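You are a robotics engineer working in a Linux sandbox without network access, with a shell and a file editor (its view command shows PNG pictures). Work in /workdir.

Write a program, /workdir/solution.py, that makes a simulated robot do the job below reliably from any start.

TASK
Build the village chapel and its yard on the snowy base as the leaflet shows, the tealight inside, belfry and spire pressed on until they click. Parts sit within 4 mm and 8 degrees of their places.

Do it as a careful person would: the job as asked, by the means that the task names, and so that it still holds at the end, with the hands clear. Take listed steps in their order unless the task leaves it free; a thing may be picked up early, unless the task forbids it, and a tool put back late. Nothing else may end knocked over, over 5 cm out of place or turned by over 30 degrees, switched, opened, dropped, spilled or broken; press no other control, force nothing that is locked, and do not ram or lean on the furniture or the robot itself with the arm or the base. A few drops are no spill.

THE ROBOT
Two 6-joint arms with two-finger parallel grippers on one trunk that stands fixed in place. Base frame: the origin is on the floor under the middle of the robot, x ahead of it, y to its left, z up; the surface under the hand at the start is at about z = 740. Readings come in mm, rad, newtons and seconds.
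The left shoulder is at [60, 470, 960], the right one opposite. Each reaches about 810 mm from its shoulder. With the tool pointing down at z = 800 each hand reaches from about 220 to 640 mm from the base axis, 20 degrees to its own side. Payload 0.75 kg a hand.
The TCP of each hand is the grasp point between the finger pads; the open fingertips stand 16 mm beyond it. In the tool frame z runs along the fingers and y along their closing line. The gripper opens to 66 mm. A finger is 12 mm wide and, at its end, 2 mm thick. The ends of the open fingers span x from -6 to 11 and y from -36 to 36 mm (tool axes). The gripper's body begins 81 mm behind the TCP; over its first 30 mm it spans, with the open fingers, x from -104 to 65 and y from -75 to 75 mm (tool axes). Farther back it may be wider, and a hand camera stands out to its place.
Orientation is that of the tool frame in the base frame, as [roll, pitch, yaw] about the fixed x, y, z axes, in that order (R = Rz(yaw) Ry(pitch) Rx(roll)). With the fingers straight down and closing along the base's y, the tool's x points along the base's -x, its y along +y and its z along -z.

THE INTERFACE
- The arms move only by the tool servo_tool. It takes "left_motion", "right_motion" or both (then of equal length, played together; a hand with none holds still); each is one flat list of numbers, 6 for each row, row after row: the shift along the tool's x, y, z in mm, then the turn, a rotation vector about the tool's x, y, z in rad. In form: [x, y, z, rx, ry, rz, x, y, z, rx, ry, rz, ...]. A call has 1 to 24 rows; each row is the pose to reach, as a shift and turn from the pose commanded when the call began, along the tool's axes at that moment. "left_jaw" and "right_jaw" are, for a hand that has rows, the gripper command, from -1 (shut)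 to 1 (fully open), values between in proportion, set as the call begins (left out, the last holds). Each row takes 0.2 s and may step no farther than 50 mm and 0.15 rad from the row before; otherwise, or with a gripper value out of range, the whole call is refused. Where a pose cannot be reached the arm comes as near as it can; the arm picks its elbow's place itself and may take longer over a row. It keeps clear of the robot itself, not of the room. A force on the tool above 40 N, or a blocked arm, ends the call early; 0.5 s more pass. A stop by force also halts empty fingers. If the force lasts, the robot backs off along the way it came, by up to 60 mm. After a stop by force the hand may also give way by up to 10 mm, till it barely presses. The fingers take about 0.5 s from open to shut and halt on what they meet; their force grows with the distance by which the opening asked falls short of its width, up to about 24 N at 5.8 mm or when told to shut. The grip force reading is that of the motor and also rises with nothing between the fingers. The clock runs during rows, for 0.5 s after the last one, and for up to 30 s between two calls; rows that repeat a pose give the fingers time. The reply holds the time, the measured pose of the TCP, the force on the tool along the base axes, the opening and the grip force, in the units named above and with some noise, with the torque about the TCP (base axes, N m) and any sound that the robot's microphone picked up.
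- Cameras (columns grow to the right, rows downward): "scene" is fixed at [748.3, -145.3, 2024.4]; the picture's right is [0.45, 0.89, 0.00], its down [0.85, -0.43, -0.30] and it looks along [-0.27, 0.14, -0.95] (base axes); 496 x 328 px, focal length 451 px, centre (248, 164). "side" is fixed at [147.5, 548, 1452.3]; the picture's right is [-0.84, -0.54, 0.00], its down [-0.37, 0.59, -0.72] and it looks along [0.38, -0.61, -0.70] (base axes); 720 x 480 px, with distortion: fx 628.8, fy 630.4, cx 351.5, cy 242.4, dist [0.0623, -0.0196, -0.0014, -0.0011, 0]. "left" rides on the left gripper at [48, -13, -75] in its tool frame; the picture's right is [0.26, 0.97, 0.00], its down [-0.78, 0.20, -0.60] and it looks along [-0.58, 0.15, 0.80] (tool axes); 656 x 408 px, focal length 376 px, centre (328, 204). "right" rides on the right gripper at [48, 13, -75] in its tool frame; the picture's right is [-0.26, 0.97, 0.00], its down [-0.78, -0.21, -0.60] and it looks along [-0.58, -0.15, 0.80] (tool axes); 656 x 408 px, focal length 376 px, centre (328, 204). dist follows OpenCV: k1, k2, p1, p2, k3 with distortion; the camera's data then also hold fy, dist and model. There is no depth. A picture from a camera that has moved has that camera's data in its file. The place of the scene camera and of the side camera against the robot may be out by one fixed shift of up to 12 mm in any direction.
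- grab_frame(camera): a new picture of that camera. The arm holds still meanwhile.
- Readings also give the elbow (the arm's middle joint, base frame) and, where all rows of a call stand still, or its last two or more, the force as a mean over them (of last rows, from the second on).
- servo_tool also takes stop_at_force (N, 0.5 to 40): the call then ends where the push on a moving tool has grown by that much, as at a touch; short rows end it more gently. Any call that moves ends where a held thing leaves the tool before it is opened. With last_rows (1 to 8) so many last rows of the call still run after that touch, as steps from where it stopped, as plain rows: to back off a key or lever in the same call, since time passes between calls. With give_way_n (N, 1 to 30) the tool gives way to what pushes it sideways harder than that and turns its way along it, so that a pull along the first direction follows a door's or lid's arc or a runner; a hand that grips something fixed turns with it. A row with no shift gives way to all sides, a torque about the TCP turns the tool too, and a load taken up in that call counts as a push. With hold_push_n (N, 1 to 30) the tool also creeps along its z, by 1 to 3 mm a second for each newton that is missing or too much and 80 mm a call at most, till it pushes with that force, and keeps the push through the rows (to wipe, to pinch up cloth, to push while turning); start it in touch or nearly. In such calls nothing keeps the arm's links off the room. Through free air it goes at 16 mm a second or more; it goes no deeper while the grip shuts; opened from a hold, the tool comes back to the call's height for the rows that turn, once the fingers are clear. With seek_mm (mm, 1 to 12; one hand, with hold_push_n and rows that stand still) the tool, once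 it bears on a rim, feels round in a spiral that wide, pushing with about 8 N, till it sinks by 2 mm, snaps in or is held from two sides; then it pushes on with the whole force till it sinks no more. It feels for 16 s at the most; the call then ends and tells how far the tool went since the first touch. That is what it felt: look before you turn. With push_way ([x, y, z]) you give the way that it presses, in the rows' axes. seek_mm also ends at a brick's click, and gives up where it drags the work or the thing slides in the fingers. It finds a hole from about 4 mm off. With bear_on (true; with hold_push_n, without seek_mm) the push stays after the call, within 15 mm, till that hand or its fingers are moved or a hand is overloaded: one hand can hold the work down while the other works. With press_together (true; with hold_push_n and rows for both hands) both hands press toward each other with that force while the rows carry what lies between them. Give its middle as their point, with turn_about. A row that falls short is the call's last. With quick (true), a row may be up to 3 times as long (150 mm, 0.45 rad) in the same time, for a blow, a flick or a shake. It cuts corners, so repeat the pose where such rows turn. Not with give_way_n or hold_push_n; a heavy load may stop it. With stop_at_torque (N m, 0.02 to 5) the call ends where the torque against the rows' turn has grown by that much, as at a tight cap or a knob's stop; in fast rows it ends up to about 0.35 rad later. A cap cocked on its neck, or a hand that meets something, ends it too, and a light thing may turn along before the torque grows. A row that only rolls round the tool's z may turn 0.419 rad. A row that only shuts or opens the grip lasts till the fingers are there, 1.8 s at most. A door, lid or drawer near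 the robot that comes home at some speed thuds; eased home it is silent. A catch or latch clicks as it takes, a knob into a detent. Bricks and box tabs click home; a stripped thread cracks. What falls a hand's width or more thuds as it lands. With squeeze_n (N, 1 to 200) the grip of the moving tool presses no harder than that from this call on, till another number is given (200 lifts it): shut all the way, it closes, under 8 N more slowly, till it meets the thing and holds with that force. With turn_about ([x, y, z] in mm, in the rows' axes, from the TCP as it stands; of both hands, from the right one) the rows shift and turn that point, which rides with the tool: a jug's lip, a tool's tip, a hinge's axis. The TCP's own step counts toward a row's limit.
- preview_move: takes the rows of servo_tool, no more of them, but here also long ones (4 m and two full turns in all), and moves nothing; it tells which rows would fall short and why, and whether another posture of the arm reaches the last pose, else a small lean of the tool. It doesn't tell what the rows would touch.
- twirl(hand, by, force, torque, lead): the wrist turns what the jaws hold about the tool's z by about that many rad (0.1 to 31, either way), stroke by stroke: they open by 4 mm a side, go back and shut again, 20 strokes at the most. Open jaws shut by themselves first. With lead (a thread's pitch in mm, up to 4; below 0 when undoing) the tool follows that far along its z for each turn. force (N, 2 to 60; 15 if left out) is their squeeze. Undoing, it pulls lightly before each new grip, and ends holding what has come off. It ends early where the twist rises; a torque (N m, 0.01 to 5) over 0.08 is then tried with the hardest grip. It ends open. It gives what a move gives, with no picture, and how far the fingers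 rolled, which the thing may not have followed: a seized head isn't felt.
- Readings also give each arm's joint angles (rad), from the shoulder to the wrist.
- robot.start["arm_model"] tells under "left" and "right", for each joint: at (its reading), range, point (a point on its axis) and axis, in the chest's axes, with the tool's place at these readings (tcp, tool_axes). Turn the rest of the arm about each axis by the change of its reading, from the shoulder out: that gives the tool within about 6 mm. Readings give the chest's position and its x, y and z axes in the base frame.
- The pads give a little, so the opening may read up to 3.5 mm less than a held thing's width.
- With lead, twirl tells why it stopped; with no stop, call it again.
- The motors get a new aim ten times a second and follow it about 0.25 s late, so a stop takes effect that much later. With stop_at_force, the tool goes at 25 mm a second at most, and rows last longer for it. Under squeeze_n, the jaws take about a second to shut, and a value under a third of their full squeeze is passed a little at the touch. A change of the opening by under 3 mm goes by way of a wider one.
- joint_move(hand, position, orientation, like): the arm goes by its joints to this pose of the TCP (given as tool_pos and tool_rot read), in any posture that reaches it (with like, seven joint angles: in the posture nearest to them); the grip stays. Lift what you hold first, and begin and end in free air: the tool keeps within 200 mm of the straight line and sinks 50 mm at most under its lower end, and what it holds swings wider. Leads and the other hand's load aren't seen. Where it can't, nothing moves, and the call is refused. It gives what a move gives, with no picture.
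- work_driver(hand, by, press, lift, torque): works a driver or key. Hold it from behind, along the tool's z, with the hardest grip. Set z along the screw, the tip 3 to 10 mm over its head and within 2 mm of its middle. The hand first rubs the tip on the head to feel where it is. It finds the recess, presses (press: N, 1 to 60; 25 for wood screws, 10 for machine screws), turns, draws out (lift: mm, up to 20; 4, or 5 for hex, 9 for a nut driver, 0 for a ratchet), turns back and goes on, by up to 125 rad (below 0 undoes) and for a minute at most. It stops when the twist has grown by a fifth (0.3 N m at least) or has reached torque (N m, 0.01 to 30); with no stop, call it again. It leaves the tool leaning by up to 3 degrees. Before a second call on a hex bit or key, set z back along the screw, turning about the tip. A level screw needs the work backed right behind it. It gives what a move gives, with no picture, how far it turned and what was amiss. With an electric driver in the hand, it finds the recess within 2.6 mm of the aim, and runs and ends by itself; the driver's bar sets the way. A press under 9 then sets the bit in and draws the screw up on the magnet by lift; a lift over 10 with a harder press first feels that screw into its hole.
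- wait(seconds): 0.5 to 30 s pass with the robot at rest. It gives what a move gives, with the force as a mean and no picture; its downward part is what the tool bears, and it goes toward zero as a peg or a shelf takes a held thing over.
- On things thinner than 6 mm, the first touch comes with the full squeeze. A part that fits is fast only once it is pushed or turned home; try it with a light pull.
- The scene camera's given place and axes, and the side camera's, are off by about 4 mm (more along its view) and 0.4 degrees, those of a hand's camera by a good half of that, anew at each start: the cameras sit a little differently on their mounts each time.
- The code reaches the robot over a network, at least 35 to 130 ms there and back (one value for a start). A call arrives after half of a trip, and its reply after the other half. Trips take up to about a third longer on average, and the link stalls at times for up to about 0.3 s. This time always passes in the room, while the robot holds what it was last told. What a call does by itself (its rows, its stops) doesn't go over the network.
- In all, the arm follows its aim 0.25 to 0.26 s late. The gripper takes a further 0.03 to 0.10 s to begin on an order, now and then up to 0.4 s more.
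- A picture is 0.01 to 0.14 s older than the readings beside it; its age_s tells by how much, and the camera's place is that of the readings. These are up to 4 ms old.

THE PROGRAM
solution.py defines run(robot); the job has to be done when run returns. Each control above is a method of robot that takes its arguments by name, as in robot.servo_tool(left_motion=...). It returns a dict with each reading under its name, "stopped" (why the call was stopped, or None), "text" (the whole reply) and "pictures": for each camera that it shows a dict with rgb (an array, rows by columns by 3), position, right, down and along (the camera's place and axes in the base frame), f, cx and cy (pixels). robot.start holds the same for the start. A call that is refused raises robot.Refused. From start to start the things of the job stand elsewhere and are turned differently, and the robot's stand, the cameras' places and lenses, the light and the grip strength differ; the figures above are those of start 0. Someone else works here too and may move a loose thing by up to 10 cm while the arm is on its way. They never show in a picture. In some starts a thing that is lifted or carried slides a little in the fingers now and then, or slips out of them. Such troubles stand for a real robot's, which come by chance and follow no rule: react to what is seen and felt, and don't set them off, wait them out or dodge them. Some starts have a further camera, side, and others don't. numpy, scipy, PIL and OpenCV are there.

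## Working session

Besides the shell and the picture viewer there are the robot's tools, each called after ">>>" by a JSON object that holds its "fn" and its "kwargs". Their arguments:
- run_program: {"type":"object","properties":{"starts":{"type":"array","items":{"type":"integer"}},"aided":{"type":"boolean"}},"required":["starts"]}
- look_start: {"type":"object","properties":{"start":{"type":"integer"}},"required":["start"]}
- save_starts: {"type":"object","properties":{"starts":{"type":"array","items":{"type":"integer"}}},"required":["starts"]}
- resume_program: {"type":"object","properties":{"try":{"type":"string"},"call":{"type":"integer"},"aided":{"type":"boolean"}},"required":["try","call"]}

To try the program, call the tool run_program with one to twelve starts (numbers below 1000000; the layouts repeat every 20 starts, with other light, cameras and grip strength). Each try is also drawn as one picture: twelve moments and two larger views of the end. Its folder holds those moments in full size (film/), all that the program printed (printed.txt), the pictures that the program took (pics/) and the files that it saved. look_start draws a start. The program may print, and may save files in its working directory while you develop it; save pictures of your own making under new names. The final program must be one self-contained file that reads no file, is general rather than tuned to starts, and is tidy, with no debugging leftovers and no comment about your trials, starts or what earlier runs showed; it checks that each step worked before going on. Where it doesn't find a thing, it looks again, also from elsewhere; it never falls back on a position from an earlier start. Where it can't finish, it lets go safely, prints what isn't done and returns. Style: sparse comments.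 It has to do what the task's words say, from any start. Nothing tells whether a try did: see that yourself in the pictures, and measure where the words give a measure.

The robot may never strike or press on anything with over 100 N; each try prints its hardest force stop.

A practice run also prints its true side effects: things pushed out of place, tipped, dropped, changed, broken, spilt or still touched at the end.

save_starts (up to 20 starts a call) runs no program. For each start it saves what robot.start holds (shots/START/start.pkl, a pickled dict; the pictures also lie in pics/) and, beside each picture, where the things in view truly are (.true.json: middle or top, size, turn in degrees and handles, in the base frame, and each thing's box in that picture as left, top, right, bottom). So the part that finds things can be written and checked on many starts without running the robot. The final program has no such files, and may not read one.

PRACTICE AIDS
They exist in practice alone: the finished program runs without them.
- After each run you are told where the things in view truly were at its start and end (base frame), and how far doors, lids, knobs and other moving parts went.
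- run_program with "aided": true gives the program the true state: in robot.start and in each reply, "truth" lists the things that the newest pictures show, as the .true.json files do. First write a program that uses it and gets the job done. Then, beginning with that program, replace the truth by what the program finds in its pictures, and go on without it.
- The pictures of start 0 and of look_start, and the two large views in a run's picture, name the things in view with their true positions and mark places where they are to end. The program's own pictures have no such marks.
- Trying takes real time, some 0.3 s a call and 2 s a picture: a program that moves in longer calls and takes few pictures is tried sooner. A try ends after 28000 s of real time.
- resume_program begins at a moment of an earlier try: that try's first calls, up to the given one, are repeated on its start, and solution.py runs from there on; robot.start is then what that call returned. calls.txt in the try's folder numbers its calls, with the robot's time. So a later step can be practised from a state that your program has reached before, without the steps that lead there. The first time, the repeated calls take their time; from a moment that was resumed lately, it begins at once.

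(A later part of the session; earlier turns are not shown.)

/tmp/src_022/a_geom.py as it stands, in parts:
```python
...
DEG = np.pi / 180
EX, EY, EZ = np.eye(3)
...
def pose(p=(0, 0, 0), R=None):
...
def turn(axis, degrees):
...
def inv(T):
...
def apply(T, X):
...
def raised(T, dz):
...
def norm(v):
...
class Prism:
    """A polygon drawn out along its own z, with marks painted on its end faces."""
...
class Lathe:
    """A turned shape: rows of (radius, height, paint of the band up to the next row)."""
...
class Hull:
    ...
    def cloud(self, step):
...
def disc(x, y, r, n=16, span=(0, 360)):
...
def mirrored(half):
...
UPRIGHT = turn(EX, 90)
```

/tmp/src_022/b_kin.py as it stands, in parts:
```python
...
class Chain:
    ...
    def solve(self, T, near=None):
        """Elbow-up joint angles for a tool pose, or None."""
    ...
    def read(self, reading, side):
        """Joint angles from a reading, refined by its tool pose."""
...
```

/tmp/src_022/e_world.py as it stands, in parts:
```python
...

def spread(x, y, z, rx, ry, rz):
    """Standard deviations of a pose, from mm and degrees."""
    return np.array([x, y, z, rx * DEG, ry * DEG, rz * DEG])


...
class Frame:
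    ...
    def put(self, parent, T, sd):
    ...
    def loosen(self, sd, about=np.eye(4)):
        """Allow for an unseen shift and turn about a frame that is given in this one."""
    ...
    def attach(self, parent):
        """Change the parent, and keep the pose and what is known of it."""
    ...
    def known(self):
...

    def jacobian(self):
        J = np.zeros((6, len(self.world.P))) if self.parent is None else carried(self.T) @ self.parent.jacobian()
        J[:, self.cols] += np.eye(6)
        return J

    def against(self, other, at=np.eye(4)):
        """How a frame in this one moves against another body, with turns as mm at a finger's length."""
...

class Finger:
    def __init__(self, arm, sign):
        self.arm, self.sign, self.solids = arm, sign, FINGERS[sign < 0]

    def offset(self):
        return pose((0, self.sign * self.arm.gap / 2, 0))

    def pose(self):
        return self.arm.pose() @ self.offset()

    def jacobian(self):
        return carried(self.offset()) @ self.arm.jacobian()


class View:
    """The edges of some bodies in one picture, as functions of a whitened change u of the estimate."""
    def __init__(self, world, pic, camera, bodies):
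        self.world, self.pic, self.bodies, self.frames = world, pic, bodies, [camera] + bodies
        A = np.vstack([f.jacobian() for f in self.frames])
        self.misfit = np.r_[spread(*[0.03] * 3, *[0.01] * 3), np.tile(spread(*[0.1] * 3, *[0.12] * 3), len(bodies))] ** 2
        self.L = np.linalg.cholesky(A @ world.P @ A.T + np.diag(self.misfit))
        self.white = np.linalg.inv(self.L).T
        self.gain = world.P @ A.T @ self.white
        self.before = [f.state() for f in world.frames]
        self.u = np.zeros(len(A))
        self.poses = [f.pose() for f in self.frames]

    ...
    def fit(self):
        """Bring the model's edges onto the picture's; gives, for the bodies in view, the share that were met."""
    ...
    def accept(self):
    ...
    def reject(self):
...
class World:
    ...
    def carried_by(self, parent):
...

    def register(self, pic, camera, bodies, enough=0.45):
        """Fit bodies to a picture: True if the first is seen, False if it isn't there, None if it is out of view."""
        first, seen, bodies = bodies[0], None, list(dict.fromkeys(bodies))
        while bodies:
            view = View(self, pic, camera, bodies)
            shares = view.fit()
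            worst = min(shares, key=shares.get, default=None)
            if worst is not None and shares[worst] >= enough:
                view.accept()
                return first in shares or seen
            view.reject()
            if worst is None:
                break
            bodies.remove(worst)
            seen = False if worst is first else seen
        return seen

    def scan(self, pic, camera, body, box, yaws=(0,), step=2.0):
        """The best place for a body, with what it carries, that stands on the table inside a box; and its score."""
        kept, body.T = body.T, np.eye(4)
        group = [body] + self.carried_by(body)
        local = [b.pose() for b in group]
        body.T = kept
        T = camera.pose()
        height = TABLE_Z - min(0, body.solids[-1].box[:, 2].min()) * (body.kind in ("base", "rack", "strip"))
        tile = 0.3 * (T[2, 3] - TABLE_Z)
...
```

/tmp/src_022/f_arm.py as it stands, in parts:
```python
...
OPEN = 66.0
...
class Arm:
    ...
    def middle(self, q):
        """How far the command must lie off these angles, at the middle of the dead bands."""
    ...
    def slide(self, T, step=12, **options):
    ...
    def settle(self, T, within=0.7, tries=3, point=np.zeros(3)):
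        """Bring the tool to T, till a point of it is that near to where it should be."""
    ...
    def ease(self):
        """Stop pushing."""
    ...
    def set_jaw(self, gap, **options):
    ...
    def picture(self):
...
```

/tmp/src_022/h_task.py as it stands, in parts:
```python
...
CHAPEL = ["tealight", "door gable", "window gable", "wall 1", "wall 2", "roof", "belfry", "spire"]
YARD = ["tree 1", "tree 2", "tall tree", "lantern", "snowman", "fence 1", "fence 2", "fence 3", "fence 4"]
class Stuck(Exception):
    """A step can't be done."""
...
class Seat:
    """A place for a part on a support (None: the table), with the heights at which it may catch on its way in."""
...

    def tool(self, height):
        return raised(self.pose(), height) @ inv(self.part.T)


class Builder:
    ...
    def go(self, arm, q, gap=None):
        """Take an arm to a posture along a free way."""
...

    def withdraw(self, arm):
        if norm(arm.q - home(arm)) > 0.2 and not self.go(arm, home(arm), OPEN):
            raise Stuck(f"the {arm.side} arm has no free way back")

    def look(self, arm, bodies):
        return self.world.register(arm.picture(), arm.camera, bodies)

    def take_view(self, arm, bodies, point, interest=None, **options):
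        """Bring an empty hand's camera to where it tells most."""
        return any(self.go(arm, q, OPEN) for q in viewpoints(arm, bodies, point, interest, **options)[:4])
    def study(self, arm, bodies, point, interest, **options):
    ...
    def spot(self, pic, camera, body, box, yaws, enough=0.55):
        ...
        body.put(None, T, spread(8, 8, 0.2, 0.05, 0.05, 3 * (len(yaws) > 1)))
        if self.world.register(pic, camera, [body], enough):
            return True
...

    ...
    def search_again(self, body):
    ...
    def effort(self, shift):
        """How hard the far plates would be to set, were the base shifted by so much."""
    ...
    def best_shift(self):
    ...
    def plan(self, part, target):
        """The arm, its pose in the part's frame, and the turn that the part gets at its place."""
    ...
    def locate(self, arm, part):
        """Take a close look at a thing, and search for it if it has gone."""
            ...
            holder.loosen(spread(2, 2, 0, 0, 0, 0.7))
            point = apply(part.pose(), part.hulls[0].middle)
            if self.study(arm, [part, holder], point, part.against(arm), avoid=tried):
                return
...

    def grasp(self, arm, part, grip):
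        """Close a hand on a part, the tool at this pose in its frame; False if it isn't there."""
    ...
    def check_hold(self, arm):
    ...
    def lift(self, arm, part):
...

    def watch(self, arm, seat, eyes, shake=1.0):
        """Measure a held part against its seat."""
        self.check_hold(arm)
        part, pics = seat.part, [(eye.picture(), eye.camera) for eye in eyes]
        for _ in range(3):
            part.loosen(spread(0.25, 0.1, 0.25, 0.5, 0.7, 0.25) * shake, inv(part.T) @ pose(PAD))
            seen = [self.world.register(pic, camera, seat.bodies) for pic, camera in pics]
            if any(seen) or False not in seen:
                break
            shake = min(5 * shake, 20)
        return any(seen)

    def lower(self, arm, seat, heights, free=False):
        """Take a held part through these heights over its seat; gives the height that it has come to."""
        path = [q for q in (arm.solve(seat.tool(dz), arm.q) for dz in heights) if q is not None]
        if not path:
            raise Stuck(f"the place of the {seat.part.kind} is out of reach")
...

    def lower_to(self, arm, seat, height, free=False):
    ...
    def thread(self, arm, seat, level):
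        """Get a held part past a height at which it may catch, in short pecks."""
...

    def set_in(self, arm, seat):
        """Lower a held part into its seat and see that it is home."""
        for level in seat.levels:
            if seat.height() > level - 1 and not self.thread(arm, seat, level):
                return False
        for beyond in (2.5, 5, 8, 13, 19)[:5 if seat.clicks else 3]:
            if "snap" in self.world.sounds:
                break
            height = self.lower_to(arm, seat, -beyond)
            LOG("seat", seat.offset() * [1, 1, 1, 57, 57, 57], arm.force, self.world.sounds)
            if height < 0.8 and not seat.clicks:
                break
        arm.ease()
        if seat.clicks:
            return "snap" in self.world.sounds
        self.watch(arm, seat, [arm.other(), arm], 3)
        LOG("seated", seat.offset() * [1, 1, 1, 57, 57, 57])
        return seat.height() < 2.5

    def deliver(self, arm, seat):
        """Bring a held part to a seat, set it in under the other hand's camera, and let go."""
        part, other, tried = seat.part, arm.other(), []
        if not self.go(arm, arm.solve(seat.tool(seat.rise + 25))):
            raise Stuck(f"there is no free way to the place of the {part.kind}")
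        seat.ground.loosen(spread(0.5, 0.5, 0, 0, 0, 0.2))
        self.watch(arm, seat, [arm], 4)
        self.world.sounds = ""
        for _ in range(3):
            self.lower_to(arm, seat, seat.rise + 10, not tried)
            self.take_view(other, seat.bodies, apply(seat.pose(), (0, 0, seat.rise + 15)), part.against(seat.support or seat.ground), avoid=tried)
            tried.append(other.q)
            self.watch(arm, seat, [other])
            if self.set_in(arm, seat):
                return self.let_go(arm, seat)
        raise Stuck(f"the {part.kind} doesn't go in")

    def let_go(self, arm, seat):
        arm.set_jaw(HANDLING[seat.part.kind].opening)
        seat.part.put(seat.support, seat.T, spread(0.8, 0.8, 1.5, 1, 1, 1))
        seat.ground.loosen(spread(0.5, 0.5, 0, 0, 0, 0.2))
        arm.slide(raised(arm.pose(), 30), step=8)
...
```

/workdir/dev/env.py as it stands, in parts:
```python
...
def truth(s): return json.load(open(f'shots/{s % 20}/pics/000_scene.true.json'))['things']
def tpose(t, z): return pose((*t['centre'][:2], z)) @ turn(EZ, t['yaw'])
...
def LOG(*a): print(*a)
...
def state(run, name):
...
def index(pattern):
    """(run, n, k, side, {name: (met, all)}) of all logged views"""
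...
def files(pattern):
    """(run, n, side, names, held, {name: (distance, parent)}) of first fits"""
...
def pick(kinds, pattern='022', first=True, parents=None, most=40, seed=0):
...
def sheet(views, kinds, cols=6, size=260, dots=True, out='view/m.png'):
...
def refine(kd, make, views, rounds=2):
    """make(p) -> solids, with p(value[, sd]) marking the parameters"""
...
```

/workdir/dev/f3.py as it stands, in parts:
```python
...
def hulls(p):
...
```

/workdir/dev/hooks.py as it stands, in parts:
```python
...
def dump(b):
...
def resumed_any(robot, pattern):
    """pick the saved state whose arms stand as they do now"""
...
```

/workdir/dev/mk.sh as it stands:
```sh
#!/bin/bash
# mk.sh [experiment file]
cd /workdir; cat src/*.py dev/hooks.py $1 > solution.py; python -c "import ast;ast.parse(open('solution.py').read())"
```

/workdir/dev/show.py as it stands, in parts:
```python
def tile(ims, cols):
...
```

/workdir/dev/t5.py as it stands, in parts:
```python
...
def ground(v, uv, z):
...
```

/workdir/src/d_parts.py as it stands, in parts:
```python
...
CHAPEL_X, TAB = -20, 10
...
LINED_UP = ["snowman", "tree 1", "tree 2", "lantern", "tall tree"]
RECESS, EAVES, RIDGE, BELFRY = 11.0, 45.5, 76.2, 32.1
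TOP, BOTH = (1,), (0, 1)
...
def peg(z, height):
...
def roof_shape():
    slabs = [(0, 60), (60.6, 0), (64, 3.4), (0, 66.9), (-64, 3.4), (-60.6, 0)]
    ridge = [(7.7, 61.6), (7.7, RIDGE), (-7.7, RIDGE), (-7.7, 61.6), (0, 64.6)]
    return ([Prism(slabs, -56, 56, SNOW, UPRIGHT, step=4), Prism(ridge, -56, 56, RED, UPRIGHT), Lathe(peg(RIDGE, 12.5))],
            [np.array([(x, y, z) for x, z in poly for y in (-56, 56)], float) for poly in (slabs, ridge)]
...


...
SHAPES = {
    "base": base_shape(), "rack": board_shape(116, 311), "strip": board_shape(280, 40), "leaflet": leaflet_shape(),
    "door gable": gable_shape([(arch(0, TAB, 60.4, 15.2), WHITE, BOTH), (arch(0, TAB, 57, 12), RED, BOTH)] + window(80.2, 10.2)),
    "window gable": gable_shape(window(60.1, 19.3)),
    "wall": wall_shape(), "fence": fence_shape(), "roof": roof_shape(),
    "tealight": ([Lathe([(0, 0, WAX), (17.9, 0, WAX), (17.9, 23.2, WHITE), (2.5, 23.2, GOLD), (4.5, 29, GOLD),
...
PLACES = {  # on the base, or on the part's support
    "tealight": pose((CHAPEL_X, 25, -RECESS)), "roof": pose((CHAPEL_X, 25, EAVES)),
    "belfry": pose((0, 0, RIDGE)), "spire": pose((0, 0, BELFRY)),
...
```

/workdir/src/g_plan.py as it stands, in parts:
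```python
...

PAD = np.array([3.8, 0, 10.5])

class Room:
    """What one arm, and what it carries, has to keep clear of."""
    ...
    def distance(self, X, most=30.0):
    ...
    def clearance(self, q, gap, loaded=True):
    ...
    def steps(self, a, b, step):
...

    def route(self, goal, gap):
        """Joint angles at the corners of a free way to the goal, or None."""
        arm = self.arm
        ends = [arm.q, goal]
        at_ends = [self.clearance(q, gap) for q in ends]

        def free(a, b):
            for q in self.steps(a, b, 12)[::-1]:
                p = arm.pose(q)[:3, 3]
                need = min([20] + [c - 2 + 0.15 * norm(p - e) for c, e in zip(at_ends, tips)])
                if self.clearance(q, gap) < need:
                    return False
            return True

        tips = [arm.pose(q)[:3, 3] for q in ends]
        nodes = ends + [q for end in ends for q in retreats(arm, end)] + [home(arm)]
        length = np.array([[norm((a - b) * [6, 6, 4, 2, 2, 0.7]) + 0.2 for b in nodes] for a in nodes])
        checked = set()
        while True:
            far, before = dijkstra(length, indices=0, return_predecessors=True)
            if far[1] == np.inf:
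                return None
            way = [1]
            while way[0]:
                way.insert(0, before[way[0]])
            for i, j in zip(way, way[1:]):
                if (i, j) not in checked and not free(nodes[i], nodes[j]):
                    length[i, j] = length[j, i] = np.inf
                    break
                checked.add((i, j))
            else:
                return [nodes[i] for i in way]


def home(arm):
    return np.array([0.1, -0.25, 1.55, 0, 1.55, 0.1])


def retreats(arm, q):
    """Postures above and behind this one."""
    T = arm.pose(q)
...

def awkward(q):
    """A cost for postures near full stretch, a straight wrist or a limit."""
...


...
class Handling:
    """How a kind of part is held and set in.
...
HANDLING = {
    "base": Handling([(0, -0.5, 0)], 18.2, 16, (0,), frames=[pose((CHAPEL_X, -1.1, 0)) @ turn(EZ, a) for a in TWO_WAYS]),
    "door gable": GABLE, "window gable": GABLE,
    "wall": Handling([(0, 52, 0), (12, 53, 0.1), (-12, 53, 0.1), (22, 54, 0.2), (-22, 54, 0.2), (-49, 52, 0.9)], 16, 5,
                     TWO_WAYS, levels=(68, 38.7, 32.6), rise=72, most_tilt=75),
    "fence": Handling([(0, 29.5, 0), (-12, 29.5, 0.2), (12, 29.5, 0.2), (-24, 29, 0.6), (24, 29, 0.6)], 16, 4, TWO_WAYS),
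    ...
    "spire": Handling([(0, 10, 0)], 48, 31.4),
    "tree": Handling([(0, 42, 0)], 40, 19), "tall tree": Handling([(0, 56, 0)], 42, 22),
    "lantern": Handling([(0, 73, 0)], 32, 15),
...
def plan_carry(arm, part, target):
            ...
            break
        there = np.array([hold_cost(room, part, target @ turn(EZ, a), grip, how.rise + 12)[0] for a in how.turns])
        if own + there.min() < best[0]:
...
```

```bash
cd /workdir; cat > dev/r2.py <<'EOF'
exec(open('dev/env.py').read())
def roof(p):
    a, w, ex, ez, top = p(60), p(60.6), p(64), p(3.4), p(66.9)
    slabs = [(0, a), (w, 0), (ex, ez), (0, top), (-ex, ez), (-w, 0)]
    r, z0, z1, zm = p(7.7), p(61.6), p(RIDGE), p(64.6)
    ridge = [(r, z0), (r, z1), (-r, z1), (-r, z0), (0, zm)]
    L, L2, py, ph = p(56, 2), p(56, 2), p(0, 2), p(12.5)
    return [Prism(slabs, -L, L, SNOW, UPRIGHT, step=4), Prism(ridge, -L2, L2, RED, UPRIGHT), Lathe(peg(z1, ph), pose((0, py, 0)))]
if sys.argv[1]=='a': refine('roof', roof, pick(['roof'], '023', parents=['table'], most=50), 3)
else:
    refine('roof', roof, pick(['roof'], '023', parents=['held','base'], most=60), 3)
    sheet(pick(['roof'], '023', parents=['held','base'], most=12, seed=2), ['roof'], 4, 380)
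EOF
python -c "
exec(open('dev/env.py').read()); files('023')"; python dev/r2.py a > view/ra.txt 2>&1 & python dev/r2.py b > view/rb.txt 2>&1; wait; cat view/ra.txt view/rb.txt
```

```text
roof 27 share [0.73 0.89 0.97]
roof 27 share [0.72 0.91 0.98]
roof 27 share [0.73 0.9  0.98]
  60>60.42(0.31)  60.6>60.66(0.32)  64>64.10(0.10)  3.4>3.21(0.24)  66.9>67.11(0.18)  7.7>7.67(0.02)  61.6>61.09(0.30)  76.2>76.56(0.15)  64.6>64.07(0.84)  56>56.08(0.11)  56>55.59(0.12)  0>0.13(0.13)  12.5>12.41(0.08)
roof 36 share [0.63 0.75 0.89]
roof 36 share [0.74 0.87 0.94]
roof 36 share [0.78 0.88 0.94]
  60>59.88(0.77)  60.6>61.42(0.24)  64>63.75(0.10)  3.4>3.29(0.16)  66.9>66.96(0.21)  7.7>7.59(0.03)  61.6>61.04(0.13)  76.2>76.51(0.13)  64.6>64.40(0.94)  56>55.82(0.07)  56>55.34(0.07)  0>0.05(0.06)  12.5>12.30(0.06)
```

View /workdir/view/m.png

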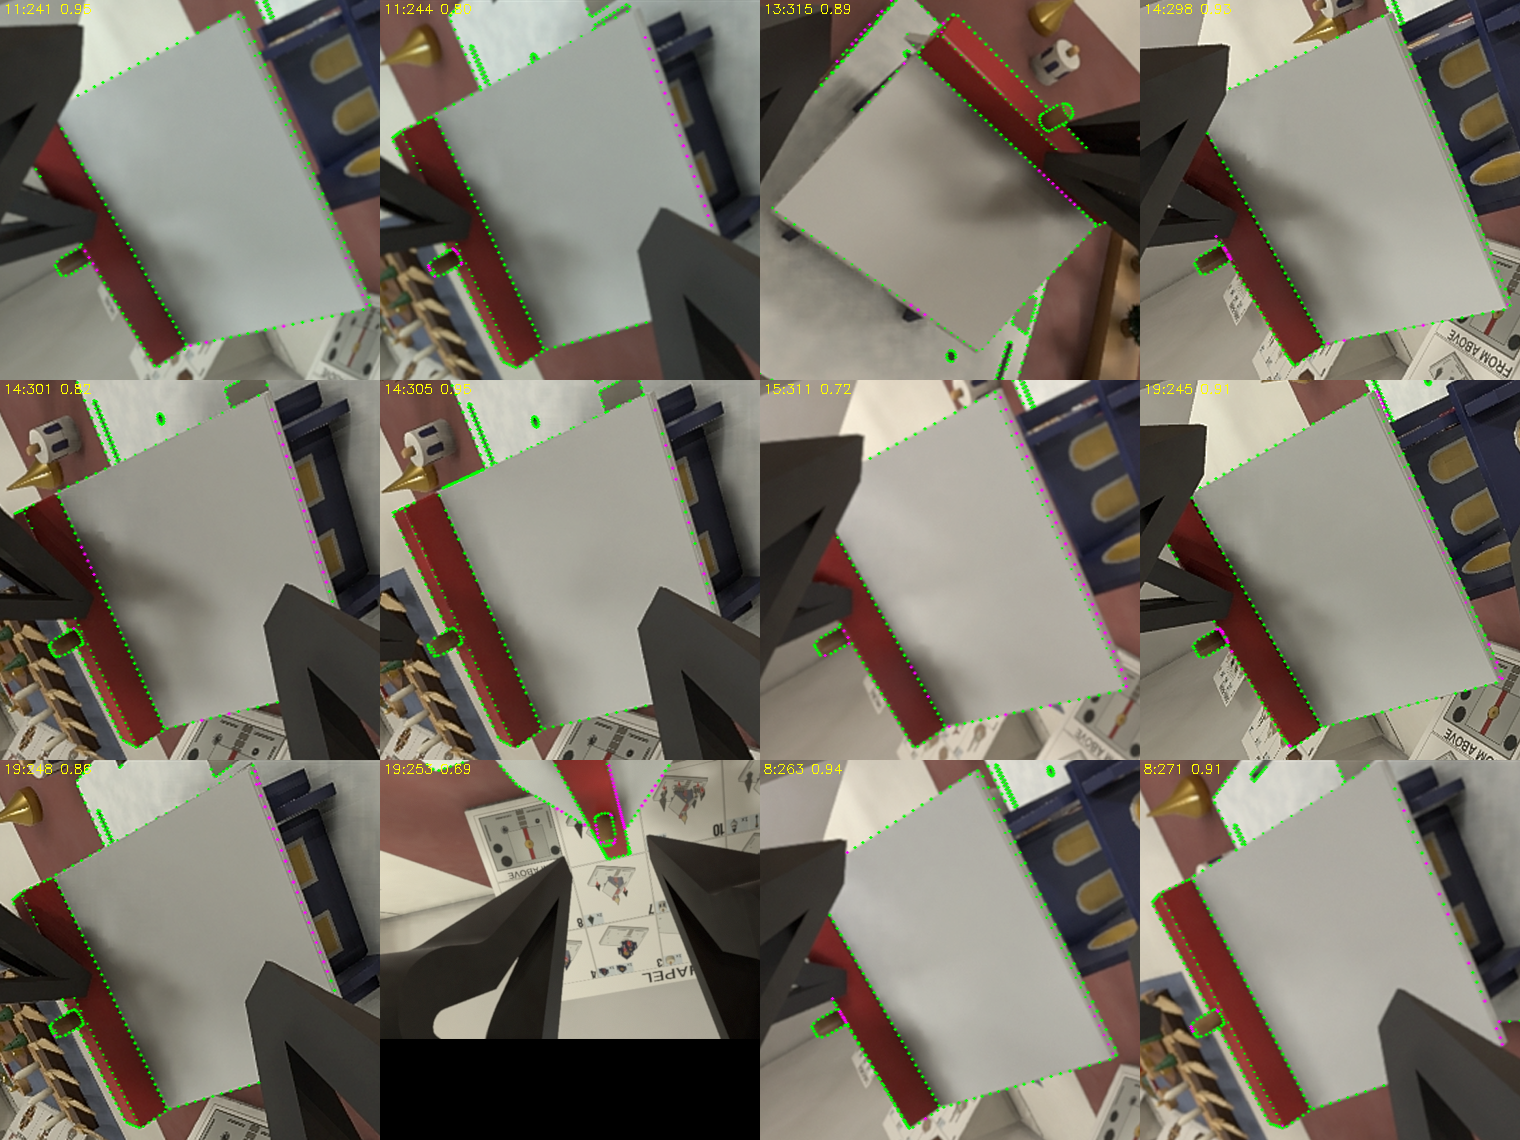

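```bash
cd /workdir; python - <<'EOF'
exec(open('dev/env.py').read())
D=[]
for s in range(8,20):
    b=state(f'023_start{s}','found'); w=b.world; tr=truth(s)
    rel=lambda p,T: apply(inv(T),p)[:2]
    Tb=tpose(tr[0],760)
    e=[rel(w[n].pose()[:3,3],b.base.pose())-rel(np.array(tr[i]['centre']),Tb) for n,i in (('roof',6),('tealight',1),('door gable',2),('tree 2',13))]
    D.append(np.ravel(e)); print(s,D[-1].round(1), tr[6]['centre'], tr[6].get('size'))
print(np.mean(D,0),np.std(D,0))
print(tr[2],tr[3],tr[0])
EOF
grep -h "PLAN roof\|seated" runs/023_start{8,9,11,12,13,15,18,19}/log.txt | grep -A1 "PLAN roof" | grep seated
```

```text
8 [-1.1  0.7  1.1  1.9 -1.2  1.4  0.1  0.2] [573.0, -248.0, 784.0] [128.0, 112.0, 89.0]
9 [-0.1 -1.2 -0.7 -0.2 -0.1  4.7 -0.5  0.8] [573.0, -248.0, 784.0] [128.0, 112.0, 89.0]
10 [-0.1  0.4 -0.2  0.5 -0.2  0.9 -0.7  0.2] [566.0, -237.0, 784.0] [128.0, 112.0, 89.0]
11 [ 0.   0.1 -1.2  3.   0.2  1.3 -0.5 -0.9] [587.0, -238.0, 784.0] [128.0, 112.0, 89.0]
12 [-0.4 -0.2 -0.9 -0.5 -1.2  0.5 -0.3 -0. ] [573.0, -248.0, 784.0] [128.0, 112.0, 89.0]
13 [-0.1 -2.4 -1.9 -2.9 -0.1  1.8 -1.9 -1. ] [547.0, -232.0, 784.0] [128.0, 112.0, 89.0]
14 [-0.8 -1.3 -1.4 -1.4 -1.3  2.  -1.3 -0.6] [567.0, -235.0, 784.0] [128.0, 112.0, 89.0]
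15 [-0.4 -0.8 -0.8 -1.3  0.  -0.  -0.4  0.4] [573.0, -248.0, 784.0] [128.0, 112.0, 89.0]
16 [ 0.2 -1.9 -1.6 -1.1 -0.   2.1  0.1  0. ] [594.0, -242.0, 784.0] [128.0, 112.0, 89.0]
17 [-0.6 -0.6  0.1  1.2 -0.7  0.4 -0.4  0.5] [570.0, -245.0, 784.0] [128.0, 112.0, 89.0]
18 [-0.8  1.8 -1.1  2.3 -1.  -1.5  1.1 -0.3] [573.0, -248.0, 784.0] [128.0, 112.0, 89.0]
19 [ 0.1 -0.3  0.   0.7 -2.7  3.1 -1.3  1.9] [565.0, -238.0, 784.0] [128.0, 112.0, 89.0]
[-0.34 -0.48 -0.71  0.18 -0.69  1.39 -0.49  0.1 ] [0.39 1.1  0.81 1.66 0.81 1.5  0.75 0.76]
{'name': 'door gable', 'centre': [545.0, 201.0, 804.0], 'size': [100.0, 8.0, 115.0], 'yaw': -93.0, 'tilt': 0, 'foot_top_z': [746.0, 862.0], 'box': [220, 100, 249, 133]} {'name': 'window gable', 'centre': [584.0, 199.0, 804.0], 'size': [100.0, 5.0, 115.0], 'yaw': -93.0, 'tilt': 0, 'foot_top_z': [746.0, 862.0], 'box': [230, 91, 259, 124]} {'name': 'snowy base', 'centre': [524.0, -17.0, 750.0], 'size': [254.0, 194.0, 20.0], 'yaw': -90.0, 'tilt': 0, 'foot_top_z': [740.0, 760.0], 'box': [233, 122, 335, 216]}
[268 386s] seated [-0.92  1.75  0.36  0.56  0.53  0.14]
[265 370s] seated [-0.2   1.26 -0.01  0.21  0.74  0.48]
[245 354s] seated [-1.01  0.86  0.15  0.37  0.07  0.38]
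[300 419s] seated [0.14 2.02 0.23 0.24 0.15 0.3 ]
[316 450s] seated [-0.54 -0.11 -0.43  0.17  0.11 -0.03]
[316 453s] seated [ 0.39  1.67 -0.64 -0.21  0.15  0.51]
[268 378s] seated [ 0.25  1.5  -0.45  0.09  0.22 -0.2 ]
[249 350s] seated [ 1.3   1.05  0.39 -0.27  0.31 -0.04]
```

```bash
cd /workdir; awk '/^\[(50[5-9]|5[1-3][0-9]) /' runs/025_start14/log.txt | grep -v " move " | cut -c1-180; grep -h "view" runs/023_*/log.txt | grep -o " base:[0-9]*/[0-9]*" | awk -F'[:/]' '$3>=12{s=$2/$3; k=int(s*10); n[k]++} END{for(k=0;k<=10;k++) print k/10, n[k]}'
```

```text
[507 372s]   view 507_0 right tall tree:39/87 base:19/21 |u| 1.3 moved [ 0.4  -1.11  0.44 -0.23 -0.51  0.06]
[507 372s]   view 507_1 right base:19/22 |u| 1.0 moved [-0.34  0.49  0.2   0.03 -0.01  0.12]
[507 372s]   view 507_2 right tall tree:42/87 base:20/22 |u| 0.6 moved [ 0.24 -1.62  0.92  0.18 -1.61  0.14]
[510 378s]   view 510_0 left tall tree:43/61 base:154/158 |u| 3.2 moved [ 2.13  2.18  1.68  1.92 -2.43  0.01]
[513 380s]   view 512_0 left tall tree:51/62 base:159/163 |u| 1.1 moved [ 0.29  0.07 -0.06 -0.02 -0.04 -0.01]
[513 380s]   view 513_0 right tall tree:42/86 base:20/23 |u| 0.6 moved [-0.13 -0.07  0.01 -0.13  0.06  0.02]
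[514 381s] peck 0 [-0.59  0.87 15.37  0.13  0.06  0.1 ]
[516 383s] peck 1 [ 0.7   0.51  9.94  0.05 -0.18  0.01]
[520 385s]   view 519_0 left tall tree:35/46 base:151/156 |u| 0.7 moved [-0.05 -0.17  0.   -0.16  0.19 -0.01]
[520 386s]   view 520_0 right tall tree:35/86 base:18/20 |u| 0.4 moved [ 0.03  0.04 -0.03  0.12 -0.07 -0.  ]
[520 386s]   view 520_1 right base:18/19 |u| 0.3 moved [ 0.07  0.01 -0.02  0.01  0.02 -0.05]
[520 386s] peck 2 [-0.66 -0.9  12.97 -0.03  0.35 -0.16]
[522 388s] peck 3 [-0.44 -0.49 14.18  0.13  0.11  0.22]
[524 389s] peck 4 [ 0.46  0.29 11.58 -0.04 -0.21 -0.24]
[528 391s]   view 527_0 left tall tree:45/61 base:156/160 |u| 0.9 moved [ 0.05  0.03  0.14 -0.06  0.08 -0.01]
[528 391s]   view 528_0 right tall tree:44/87 base:18/19 |u| 0.7 moved [-0.04 -0.01  0.02  0.13 -0.01 -0.05]
[528 391s] peck 5 [-0.35 -0.92 14.91  0.01  0.29 -0.32]
[530 393s] peck 6 [-1.13 -1.82 14.15 -0.3   0.28 -0.15]
[532 394s]   view 532_0 left tall tree:31/47 base:152/156 |u| 0.9 moved [ 0.14  0.14  0.15  0.03 -0.03 -0.02]
[533 396s] seat [-2.33 -1.31  4.04 -0.34  0.36 -0.16] [-7.3 -5.4  2.6] 
[534 397s] seat [-3.01 -1.41  3.72 -0.35  0.54 -0.05] [1.9 1.4 8.9] 
[535 398s] seat [-3.13 -1.4   3.48 -0.57  0.57 -0.45] [-0.3 -0.4 11.8] 
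[538 400s]   view 537_0 left tall tree:21/41 base:72/154 |u| 1.5 moved [ 0.02 -0.17  0.11  0.09 -0.16  0.03]
[538 401s]   view 538_0 right tall tree:38/87 base:1/17 |u| 0.1 moved [ 0.03 -0.02 -0.01 -0.03 -0.15  0.04]
[538 401s]   view 538_1 right tall tree:43/87 |u| 0.1 moved [ 0.01  0.05 -0.04  0.14 -0.03 -0.01]
[538 401s] seated [-2.4  -1.14  3.54 -0.36  0.18 -0.69]
0 3
0.1 2
0.2 2
0.3 
0.4 
0.5 7
0.6 8
0.7 11
0.8 86
0.9 923
1 544
```

```bash
cd /workdir; cat > dev/x3.py <<'EOF'
def dev(robot):
    b = resumed_any(robot, '023_start10/st_wall_1.pkl'); arm = b.left; part = b.world['wall 2']
    b.locate(arm, part)
    for flip in (0, 1):
        for depth in (4, 14):
            tool = lambda e, up=0: part.pose() @ pose((-50, 0, 63.7 + 15 - depth + up)) @ turn(EY, 180) @ turn(EZ, 180 * flip) @ pose((-e, 0, 0))
            es = (3, 5, 6.5, 8, 9.5, 11.5) if flip else (1, -1, -3, -4.5, -6, -7.5)
            ok = b.go(arm, arm.solve(tool(es[0], 25)), 16)
            if not ok: print('no way', flip); continue
            b.look(arm, [part, part.parent]); out = []
            for e in es:
                arm.slide(tool(e)); arm.settle(tool(e), 0.6, 3); b.look(arm, [part, part.parent])
                p = apply(inv(arm.pose()) @ part.pose(), (-50, 0, 63.7))
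                arm.set_jaw(0); out.append(f'x{p[0]:.1f} z{p[2]:.1f} gap {arm.gap:.1f}'); arm.set_jaw(16)
            print(flip, depth, 'wall lies toward', np.sign((inv(arm.pose()) @ part.pose())[0, 0]), ' | '.join(out))
            arm.slide(tool(es[-1], 30))
EOF
dev/mk.sh dev/x3.py
```

```text
(no output)
```

>>> {"fn": "resume_program", "kwargs": {"try": "023_start10", "call": 167}}

```text
start 10: the program ran to its end; ended at 440 s after 168 calls; force stops 0; side effects: none; picture: runs/026_start10/film.png
truly, at the start (base frame, mm): snowy base middle [504.0, -12.0, 750.0], turned -92.0 degrees; battery tealight middle [320.0, -242.0, 761.0], turned -55.0 degrees; door gable middle [573.0, 198.0, 804.0], turned -95.0 degrees; window gable middle [612.0, 195.0, 804.0], turned -95.0 degrees; chapel wall middle [495.0, 204.0, 778.0], turned -95.0 degrees; chapel wall middle [534.0, 201.0, 778.0], turned -95.0 degrees; snowy roof middle [566.0, -237.0, 784.0], turned -97.0 degrees; picket fence middle [340.0, 216.0, 766.0], turned -95.0 degrees; picket fence middle [378.0, 213.0, 766.0], turned -95.0 degrees; picket fence middle [417.0, 210.0, 766.0], turned -95.0 degrees; picket fence middle [456.0, 207.0, 766.0], turned -95.0 degrees; snowman middle [339.0, 79.0, 776.0], turned -90.0 degrees; brush tree middle [339.0, 19.0, 781.0], turned -90.0 degrees; brush tree middle [339.0, -41.0, 781.0], turned -90.0 degrees; street lantern middle [339.0, -101.0, 790.0], turned -90.0 degrees; tall brush tree middle [339.0, -161.0, 796.0], turned -90.0 degrees
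truly, at the end (base frame, mm): snowy base middle [504.0, -12.0, 750.0], turned -92.0 degrees; battery tealight middle [530.0, 8.0, 770.0], turned -116.0 degrees; door gable middle [492.0, 8.0, 807.0], turned -92.0 degrees; window gable middle [566.0, 6.0, 807.0], turned -93.0 degrees; chapel wall middle [528.0, -30.0, 792.0], turned -2.0 degrees; chapel wall middle [535.0, 200.0, 778.0], turned -95.0 degrees; snowy roof middle [566.0, -237.0, 784.0], turned -97.0 degrees; picket fence middle [339.0, 216.0, 766.0], turned -95.0 degrees; picket fence middle [378.0, 213.0, 766.0], turned -95.0 degrees; picket fence middle [417.0, 210.0, 766.0], turned -94.0 degrees; picket fence middle [456.0, 207.0, 766.0], turned -94.0 degrees; snowman middle [339.0, 79.0, 776.0], turned -90.0 degrees; brush tree middle [339.0, 19.0, 781.0], turned -90.0 degrees; brush tree middle [339.0, -41.0, 781.0], turned -90.0 degrees; street lantern middle [339.0, -101.0, 790.0], turned -90.0 degrees; tall brush tree middle [339.0, -161.0, 796.0], turned -90.0 degrees
resumed (np.float64(0.0011952766359111995), '/workdir/runs/023_start10/st_wall_1.pkl')
0 4 wall lies toward -1.0 x0.9 z10.8 gap 3.8 | x-0.9 z10.2 gap 4.0 | x-2.7 z11.1 gap 3.9 | x-4.1 z10.2 gap 0.0 | x-6.1 z10.2 gap 0.0 | x-8.1 z10.8 gap 0.0
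0 14 wall lies toward -1.0 x1.2 z0.4 gap 4.0 | x-0.6 z1.3 gap 3.8 | x-2.2 z1.9 gap 2.9 | x-4.5 z0.7 gap 2.6 | x-6.1 z0.8 gap 0.0 | x-7.5 z1.4 gap 0.0
1 4 wall lies toward 1.0 x2.7 z10.0 gap 4.0 | x5.2 z11.0 gap 4.0 | x6.5 z11.5 gap 3.9 | x7.5 z11.1 gap 3.9 | x9.9 z10.7 gap 0.2 | x11.6 z10.4 gap 0.0
1 14 wall lies toward 1.0 x3.5 z0.7 gap 4.1 | x4.8 z0.7 gap 4.0 | x6.1 z0.6 gap 4.0 | x7.5 z0.6 gap 4.0 | x9.8 z0.6 gap 0.0 | x11.8 z0.7 gap 0.0
```

```bash
cd /workdir; cat > /tmp/ed.py <<'EOF'
class Ed:
    def __init__(s, f): s.f = f; s.s = open(f).read()
    def rep(s, a, b):
        assert s.s.count(a) == 1, (a, s.s.count(a)); s.s = s.s.replace(a, b); return s
    def span(s, a, b, new):
        assert s.s.count(a) == 1, (a, s.s.count(a)); i = s.s.index(a); j = s.s.index(b, i + 1) if b else len(s.s); s.s = s.s[:i] + new + s.s[j:]; return s
    def save(s): open(s.f, 'w').write(s.s)
EOF
cp /tmp/ed.py dev/ed.py; python - <<'EOF'
exec(open('dev/ed.py').read())
e=Ed('src/d_parts.py')
e.rep('''    slabs = [(0, 60), (60.6, 0), (64, 3.4), (0, 66.9), (-64, 3.4), (-60.6, 0)]
    ridge = [(7.7, 61.6), (7.7, RIDGE), (-7.7, RIDGE), (-7.7, 61.6), (0, 64.6)]''','''    slabs = mirrored([(0, 60.2), (61, 0), (63.9, 3.3), (0, 67)])
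    ridge = mirrored([(0, 64.3), (7.6, 61.1), (7.6, RIDGE)])''')
e.rep('Prism(ridge, -56, 56, RED, UPRIGHT)','Prism(ridge, -55.5, 55.5, RED, UPRIGHT)')
e.rep('11.0, 45.5, 76.2, 32.1','11.0, 44.8, 76.5, 32.1')
e.rep('pose((CHAPEL_X, 25, EAVES))','pose((CHAPEL_X, 24.2, EAVES))')
e.save()
e=Ed('src/e_world.py')
e.rep('''        self.misfit = np.r_[spread(*[0.03] * 3, *[0.01] * 3), np.tile(spread(*[0.1] * 3, *[0.12] * 3), len(bodies))] ** 2
''','''        self.misfit = np.concatenate([spread(*[0.03] * 3, *[0.01] * 3)] + [
            spread(*[0.1] * 3, *[0.12] * 3) * (4 if "tree" in b.kind else 1) for b in bodies]) ** 2
''')
e.rep('''class Finger:
''','''class Finger:
    kind = "finger"

''')
e.span('    def register(self','    def scan(','''    def register(self, pic, camera, bodies, enough=None):
        """Fit bodies to a picture; tells for each one that is in view whether it was met."""
        seen, bodies = {}, list(dict.fromkeys(bodies))
        while bodies:
            view = View(self, pic, camera, bodies)
            spare = {b: share - (enough or ENOUGH.get(b.kind, 0.45)) for b, share in view.fit().items()}
            worst = min(spare, key=spare.get, default=None)
            if worst is not None and spare[worst] >= 0:
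                view.accept()
                return {**seen, **dict.fromkeys(spare, True)}
            view.reject()
            if worst is None:
                break
            bodies.remove(worst)
            seen[worst] = False
        return seen

''')
e.rep('''def spread(x''','''ENOUGH = {"base": 0.7, "rack": 0.6, "strip": 0.55, "tall tree": 0.4}  # shares of the edges that must be met


def spread(x''')
e.save()
e=Ed('src/g_plan.py')
e.rep('PAD = np.array([3.8, 0, 10.5])','PAD = np.array([2.6, 0, 10.5])')
e.span('    def route(self','def home(','''    def route(self, goal, gap):
        """Joint angles at the corners of a free way to the goal, or None."""
        arm = self.arm
        nodes = [arm.q, goal, home(arm)] + retreats(arm, arm.q) + retreats(arm, goal)
        for wide, aside in ((20, 35), (10, 70), (4, 0)):
            way = self.connect(nodes, gap, wide)
            if way or not aside:
                return way
            nodes += [q for end in nodes[:2] for q in sidesteps(arm, end, aside) if self.clearance(q, gap) > wide / 3]

    def connect(self, nodes, gap, wide):
        """The shortest way through some of the nodes, from the first to the second, that is so wide between its ends."""
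        ends = [(self.clearance(q, gap), self.arm.pose(q)[:3, 3]) for q in nodes[:2]]

        def free(a, b):
            for q in self.steps(a, b, min(12, wide + 2))[::-1]:
                p = self.arm.pose(q)[:3, 3]
                if self.clearance(q, gap) < min([wide] + [c - 2 + wide * norm(p - tip) / 130 for c, tip in ends]):
                    return False
            return True

        length = norm((np.array(nodes)[:, None] - nodes) * [6, 6, 4, 2, 2, 0.7]) + 0.2
        checked = set()
        while True:
            far, before = dijkstra(length, indices=0, return_predecessors=True)
            if far[1] == np.inf:
                return None
            way = [1]
            while way[0]:
                way.insert(0, before[way[0]])
            for i, j in zip(way, way[1:]):
                if (i, j) not in checked and not free(nodes[i], nodes[j]):
                    length[i, j] = length[j, i] = np.inf
                    break
                checked.add((i, j))
            else:
                return [nodes[i] for i in way]


''')
e.rep('''def awkward(q):''','''def sidesteps(arm, q, far):
    found = [arm.solve(pose((x, y, up)) @ arm.pose(q), q) for x, y in disc(0, 0, far, 8) for up in (5, far)]
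    return [q for q in found if q is not None]


def awkward(q):''')
e.rep('''    "tree": Handling([(0, 42, 0)], 40, 19), "tall tree": Handling([(0, 56, 0)], 42, 22),''','''    "tree": Handling([(0, 24, 0), (0, 42, 3)], 46, 22), "tall tree": Handling([(0, 23, 0), (0, 52, 3)], 52, 26),''')
e.rep('how.rise + 12)[0]','how.rise + 16)[0]')
e.save()

e=Ed('src/h_task.py')
e.rep('''    def tool(self, height):''','''    def holds(self):
        """Whether the part sits in it."""
        d = self.offset()
        return norm(d[:3]) < 3 and norm(d[3:]) < 6 * DEG

    def tool(self, height):''')
e.span('    def withdraw(self','    def look(','''    def withdraw(self, arm):
        """Take an empty hand away, if need be after the other."""
        def away(a):
            return not self.world.carried_by(a) and (norm(a.q - home(a)) < 0.2 or self.go(a, home(a), OPEN))

        if not (away(arm) or away(arm.other()) and away(arm)):
            raise Stuck(f"the {arm.side} arm has no free way back")

''')
e.rep('''        return self.world.register(arm.picture(), arm.camera, bodies)
''','''        """True if the first of the bodies is met, False if it isn't there, None if it is out of view."""
        return self.world.register(arm.picture(), arm.camera, bodies).get(bodies[0])
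''')
e.rep('if self.world.register(pic, camera, [body], enough):','if self.world.register(pic, camera, [body], enough).get(body):')
e.span('    def watch(self','    def lower(self','''    def watch(self, arm, seat, eyes, shake=1.0):
        """Measure a held part against its seat; what isn't met is sought farther off."""
        self.check_hold(arm)
        part, pics = seat.part, [(eye.picture(), eye.camera) for eye in eyes]
        lost, astray = True, False
        for _ in range(3):
            part.loosen(spread(0.25, 0.1, 0.25, 0.5, 0.7, 0.25) * shake * lost, inv(part.T) @ pose(PAD))
            seat.ground.loosen(spread(3, 3, 0, 0, 0, 1.2) * astray)
            seen = [self.world.register(pic, camera, seat.bodies) for pic, camera in pics]
            lost, astray = ({s[body] for s in seen if body in s} == {False} for body in (part, seat.ground))
            if not (lost or astray):
                break
            shake = min(5 * shake, 20)
        return not astray

''')
e.span('    def set_in(self',None,'''    def set_in(self, arm, seat):
        """Lower a held part into its seat and see that it is home."""
        for level in seat.levels:
            if seat.height() > level - 1 and not self.thread(arm, seat, level):
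                return False
        for _ in range(0 if seat.levels else 5):
            self.lower_to(arm, seat, 8, True)
            self.watch(arm, seat, [arm.other()])
            self.lower(arm, seat, [5, 2])
            if norm(seat.offset()[:2]) < 1:
                break
        for beyond in (2.5, 5, 8, 13, 19)[:5 if seat.clicks else 3]:
            if "snap" in self.world.sounds:
                break
            height = self.lower_to(arm, seat, -beyond)
            LOG("seat", seat.offset() * [1, 1, 1, 57, 57, 57], arm.force, self.world.sounds)
            if height < 0.8 and not seat.clicks:
                break
        arm.ease()
        if seat.clicks:
            return "snap" in self.world.sounds
        seat.ground.loosen(spread(0.8, 0.8, 0, 0, 0, 0.3))
        self.watch(arm, seat, [arm.other(), arm], 3)
        LOG("seated", seat.offset() * [1, 1, 1, 57, 57, 57])
        return seat.height() < 3.5

    def deliver(self, arm, seat):
        """Bring a held part to a seat and set it in under the other hand's camera."""
        part, other, tried = seat.part, arm.other(), []
        if not any(self.go(arm, arm.solve(seat.tool(seat.rise + over))) for over in (25, 16, 10)):
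            raise Stuck(f"there is no free way to the place of the {part.kind}")
        seat.ground.loosen(spread(0.5, 0.5, 0, 0, 0, 0.2))
        self.watch(arm, seat, [arm], 4)
        self.world.sounds = ""
        for _ in range(3):
            self.lower_to(arm, seat, seat.rise + 10, not tried)
            point = apply(seat.pose(), (0, 0, seat.rise + 15))
            self.take_view(other, seat.bodies, point, part.against(seat.support or seat.ground), avoid=tried)
            tried.append(other.q)
            if self.watch(arm, seat, [other]) and self.set_in(arm, seat):
                return
        raise Stuck(f"the {part.kind} doesn't go in")

    def release(self, arm, part):
        arm.set_jaw(HANDLING[part.kind].opening)
        arm.slide(raised(arm.pose(), 30), step=8)

    def let_go(self, arm, seat):
        """Leave a part in its seat; tells whether it is seen there."""
        part = seat.part
        part.put(seat.support, seat.T, spread(1.2, 1.2, 1.5, 1, 1, 1))
        seat.ground.loosen(spread(0.5, 0.5, 0, 0, 0, 0.2))
        self.release(arm, part)
        seen = [self.look(eye, seat.bodies) for eye in (arm.other(), arm)]
        LOG("PLACED", part.name, seen, seat.offset() * [1, 1, 1, 57, 57, 57])
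        self.withdraw(arm.other())
        return any(seen) and seat.holds() or self.confirm(seat, arm)

    def confirm(self, seat, arm):
        """Take fresh looks at a part that should be in its seat."""
        part, tried = seat.part, []
        for eye in (arm, arm.other(), arm):
            self.withdraw(eye.other())
            part.loosen(spread(1.5, 1.5, 2.5, 3, 3, 2))
            seat.ground.loosen(spread(1, 1, 0, 0, 0, 0.4))
            seen = self.study(eye, seat.bodies, part.middle(), part.against(seat.ground), avoid=tried)
            LOG("NOTE confirm", part.name, seen, seat.offset() * [1, 1, 1, 57, 57, 57])
            if seen and seat.holds():
                return True
            tried.append(eye.q)
        return False

    def put_back(self, arm, origin):
        """Return a held part to where it was taken from."""
        seat = self.seat(origin.part)
        arm.slide(raised(arm.pose(), np.clip(seat.rise + 16 - seat.height(), 0, seat.rise + 16)), free=False)
        self.withdraw(arm.other())
        self.deliver(arm, origin)
        self.let_go(arm, origin)

    def carry(self, part):
        """Take a part from where it is to its place."""
        if not part.known():
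            self.search_again(part)
        trouble = f"the {part.kind} can't be grasped"
        for _ in range(6):
            arm = self.plan(part, self.seat(part).pose())[0]
            self.withdraw(arm.other())
            seen_at = part.pose()[:3, 3]
            self.locate(arm, part)
            if norm(part.pose()[:3, 3] - seen_at) > 15:
                continue
            arm, grip, angle = self.plan(part, self.seat(part).pose())
            self.withdraw(arm.other())
            seat, origin = self.seat(part, angle), Seat(part, part.parent, part.T, (TAB,) * bool(part.parent), TAB)
            try:
                if not self.grasp(arm, part, grip):
                    self.release(arm, part)
                    continue
                self.lift(arm, part)
                try:
                    self.deliver(arm, seat)
                except Stuck as why:
                    trouble = str(why)
                    LOG("BACK", trouble)
                    self.put_back(arm, origin)
                    self.locate(arm, self.base)
                    continue
                if self.let_go(arm, seat):
                    return
                trouble = f"the {part.kind} doesn't stay in its place"
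            except Lost:
                LOG("LOST", part.name, part.pose()[:3, 3])
                part.put(origin.support, origin.T, spread(3, 3, 0.5, 1, 1, 3))
                self.release(arm, part)
        raise Stuck(trouble)

    def stand_clear(self):
        """Set down whatever is still held and take both hands away."""
        for arm in self.arms:
            for part in self.world.carried_by(arm):
                below = Room(arm).distance(apply(part.pose(), part.hulls[0].cloud(7)), 300)
                arm.slide(raised(arm.pose(), -max(below, 0)), free=False, stop_at_force=15)
                part.attach(None)
                self.release(arm, part)
        for arm in self.arms + self.arms:
            if norm(arm.q - home(arm)) > 0.2 and not self.go(arm, home(arm), OPEN):
                arm.slide(raised(arm.pose(), 40), free=False)


def run(robot):
    builder, todo = Builder(robot), CHAPEL + YARD
    try:
        builder.survey()
        builder.draw_base()
        while todo:
            builder.carry(builder.world[todo[0]])
            todo.pop(0)
        print("The chapel and its yard are built.")
    except (Stuck, robot.Refused) as why:
        print(f"Stopped, because {why}. Not in place: {', '.join(todo)}.")
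    builder.stand_clear()
''')
e.rep('''            point = apply(part.pose(), part.hulls[0].middle)
            if self.study(arm, [part, holder], point, part.against(arm), avoid=tried):''','''            if self.study(arm, [part, holder], part.middle(), part.against(arm), avoid=tried):''')
e.save()
e=Ed('src/e_world.py')
e.rep('''    def jacobian(self):
        J = np.zeros((6, len(self.world.P))) if self.parent''','''    def middle(self):
        box = np.vstack([h.box for h in self.hulls])
        return apply(self.pose(), (box.min(0) + box.max(0)) / 2)

    def jacobian(self):
        J = np.zeros((6, len(self.world.P))) if self.parent''')
e.save()
EOF
cat > dev/x0.py <<'EOF'
_carry, _draw, _survey = Builder.carry, Builder.draw_base, Builder.survey
def carry(s, part):
    try: _carry(s, part)
    except Stuck as e: LOG('STUCK', e); raise
    save(s, part.name.replace(' ', '_'))
def draw_base(s): _draw(s); save(s, 'drawn')
def survey(s): pickle.dump(s.robot.start, open('first.pkl', 'wb')); _survey(s); save(s, 'found')
Builder.carry, Builder.draw_base, Builder.survey = carry, draw_base, survey
EOF
python - <<'EOF'
exec(open('dev/env.py').read())
for run,n in (('023_start16',116),('023_start17',187)):
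    b,pic,cam,bodies=view(run,n); arm=b.right; room=Room(arm); t=time.time()
    way=room.route(home(arm),66); print(run,[arm.pose(q)[:3,3].round() for q in way],time.time()-t)
print(SHAPES['roof'][0][0].poly, SHAPES['roof'][0][1].poly)
for s in (10,14,18,19):
    b=state(f'023_start{s}','found'); t=time.time(); print(s,b.best_shift(),b.effort(np.zeros(3)),time.time()-t)
EOF
```

```text
023_start16 [array([429., -60., 800.]), array([454., -85., 835.]), array([ 391., -434., 1153.])] 0.4689621925354004
023_start17 [array([523., -87., 869.]), array([ 383., -438., 1153.])] 0.4072580337524414
[[  0.   60.2]
 [ 61.    0. ]
 [ 63.9   3.3]
 [  0.   67. ]
 [-63.9   3.3]
 [-61.    0. ]] [[ 0.  64.3]
 [ 7.6 61.1]
 [ 7.6 76.5]
 [-7.6 76.5]
 [-7.6 61.1]]
10 [0. 0. 0.] -0.48999452927356635 2.891246795654297
14 [-41.08   8.73   0.  ] inf 2.83624267578125
18 [-41.08   8.73   0.  ] inf 2.6888537406921387
19 [-12.91   2.74   0.  ] -0.09276672098080763 2.805953025817871
```

```bash
cd /workdir; dev/mk.sh dev/x0.py
```

```text
(no output)
```

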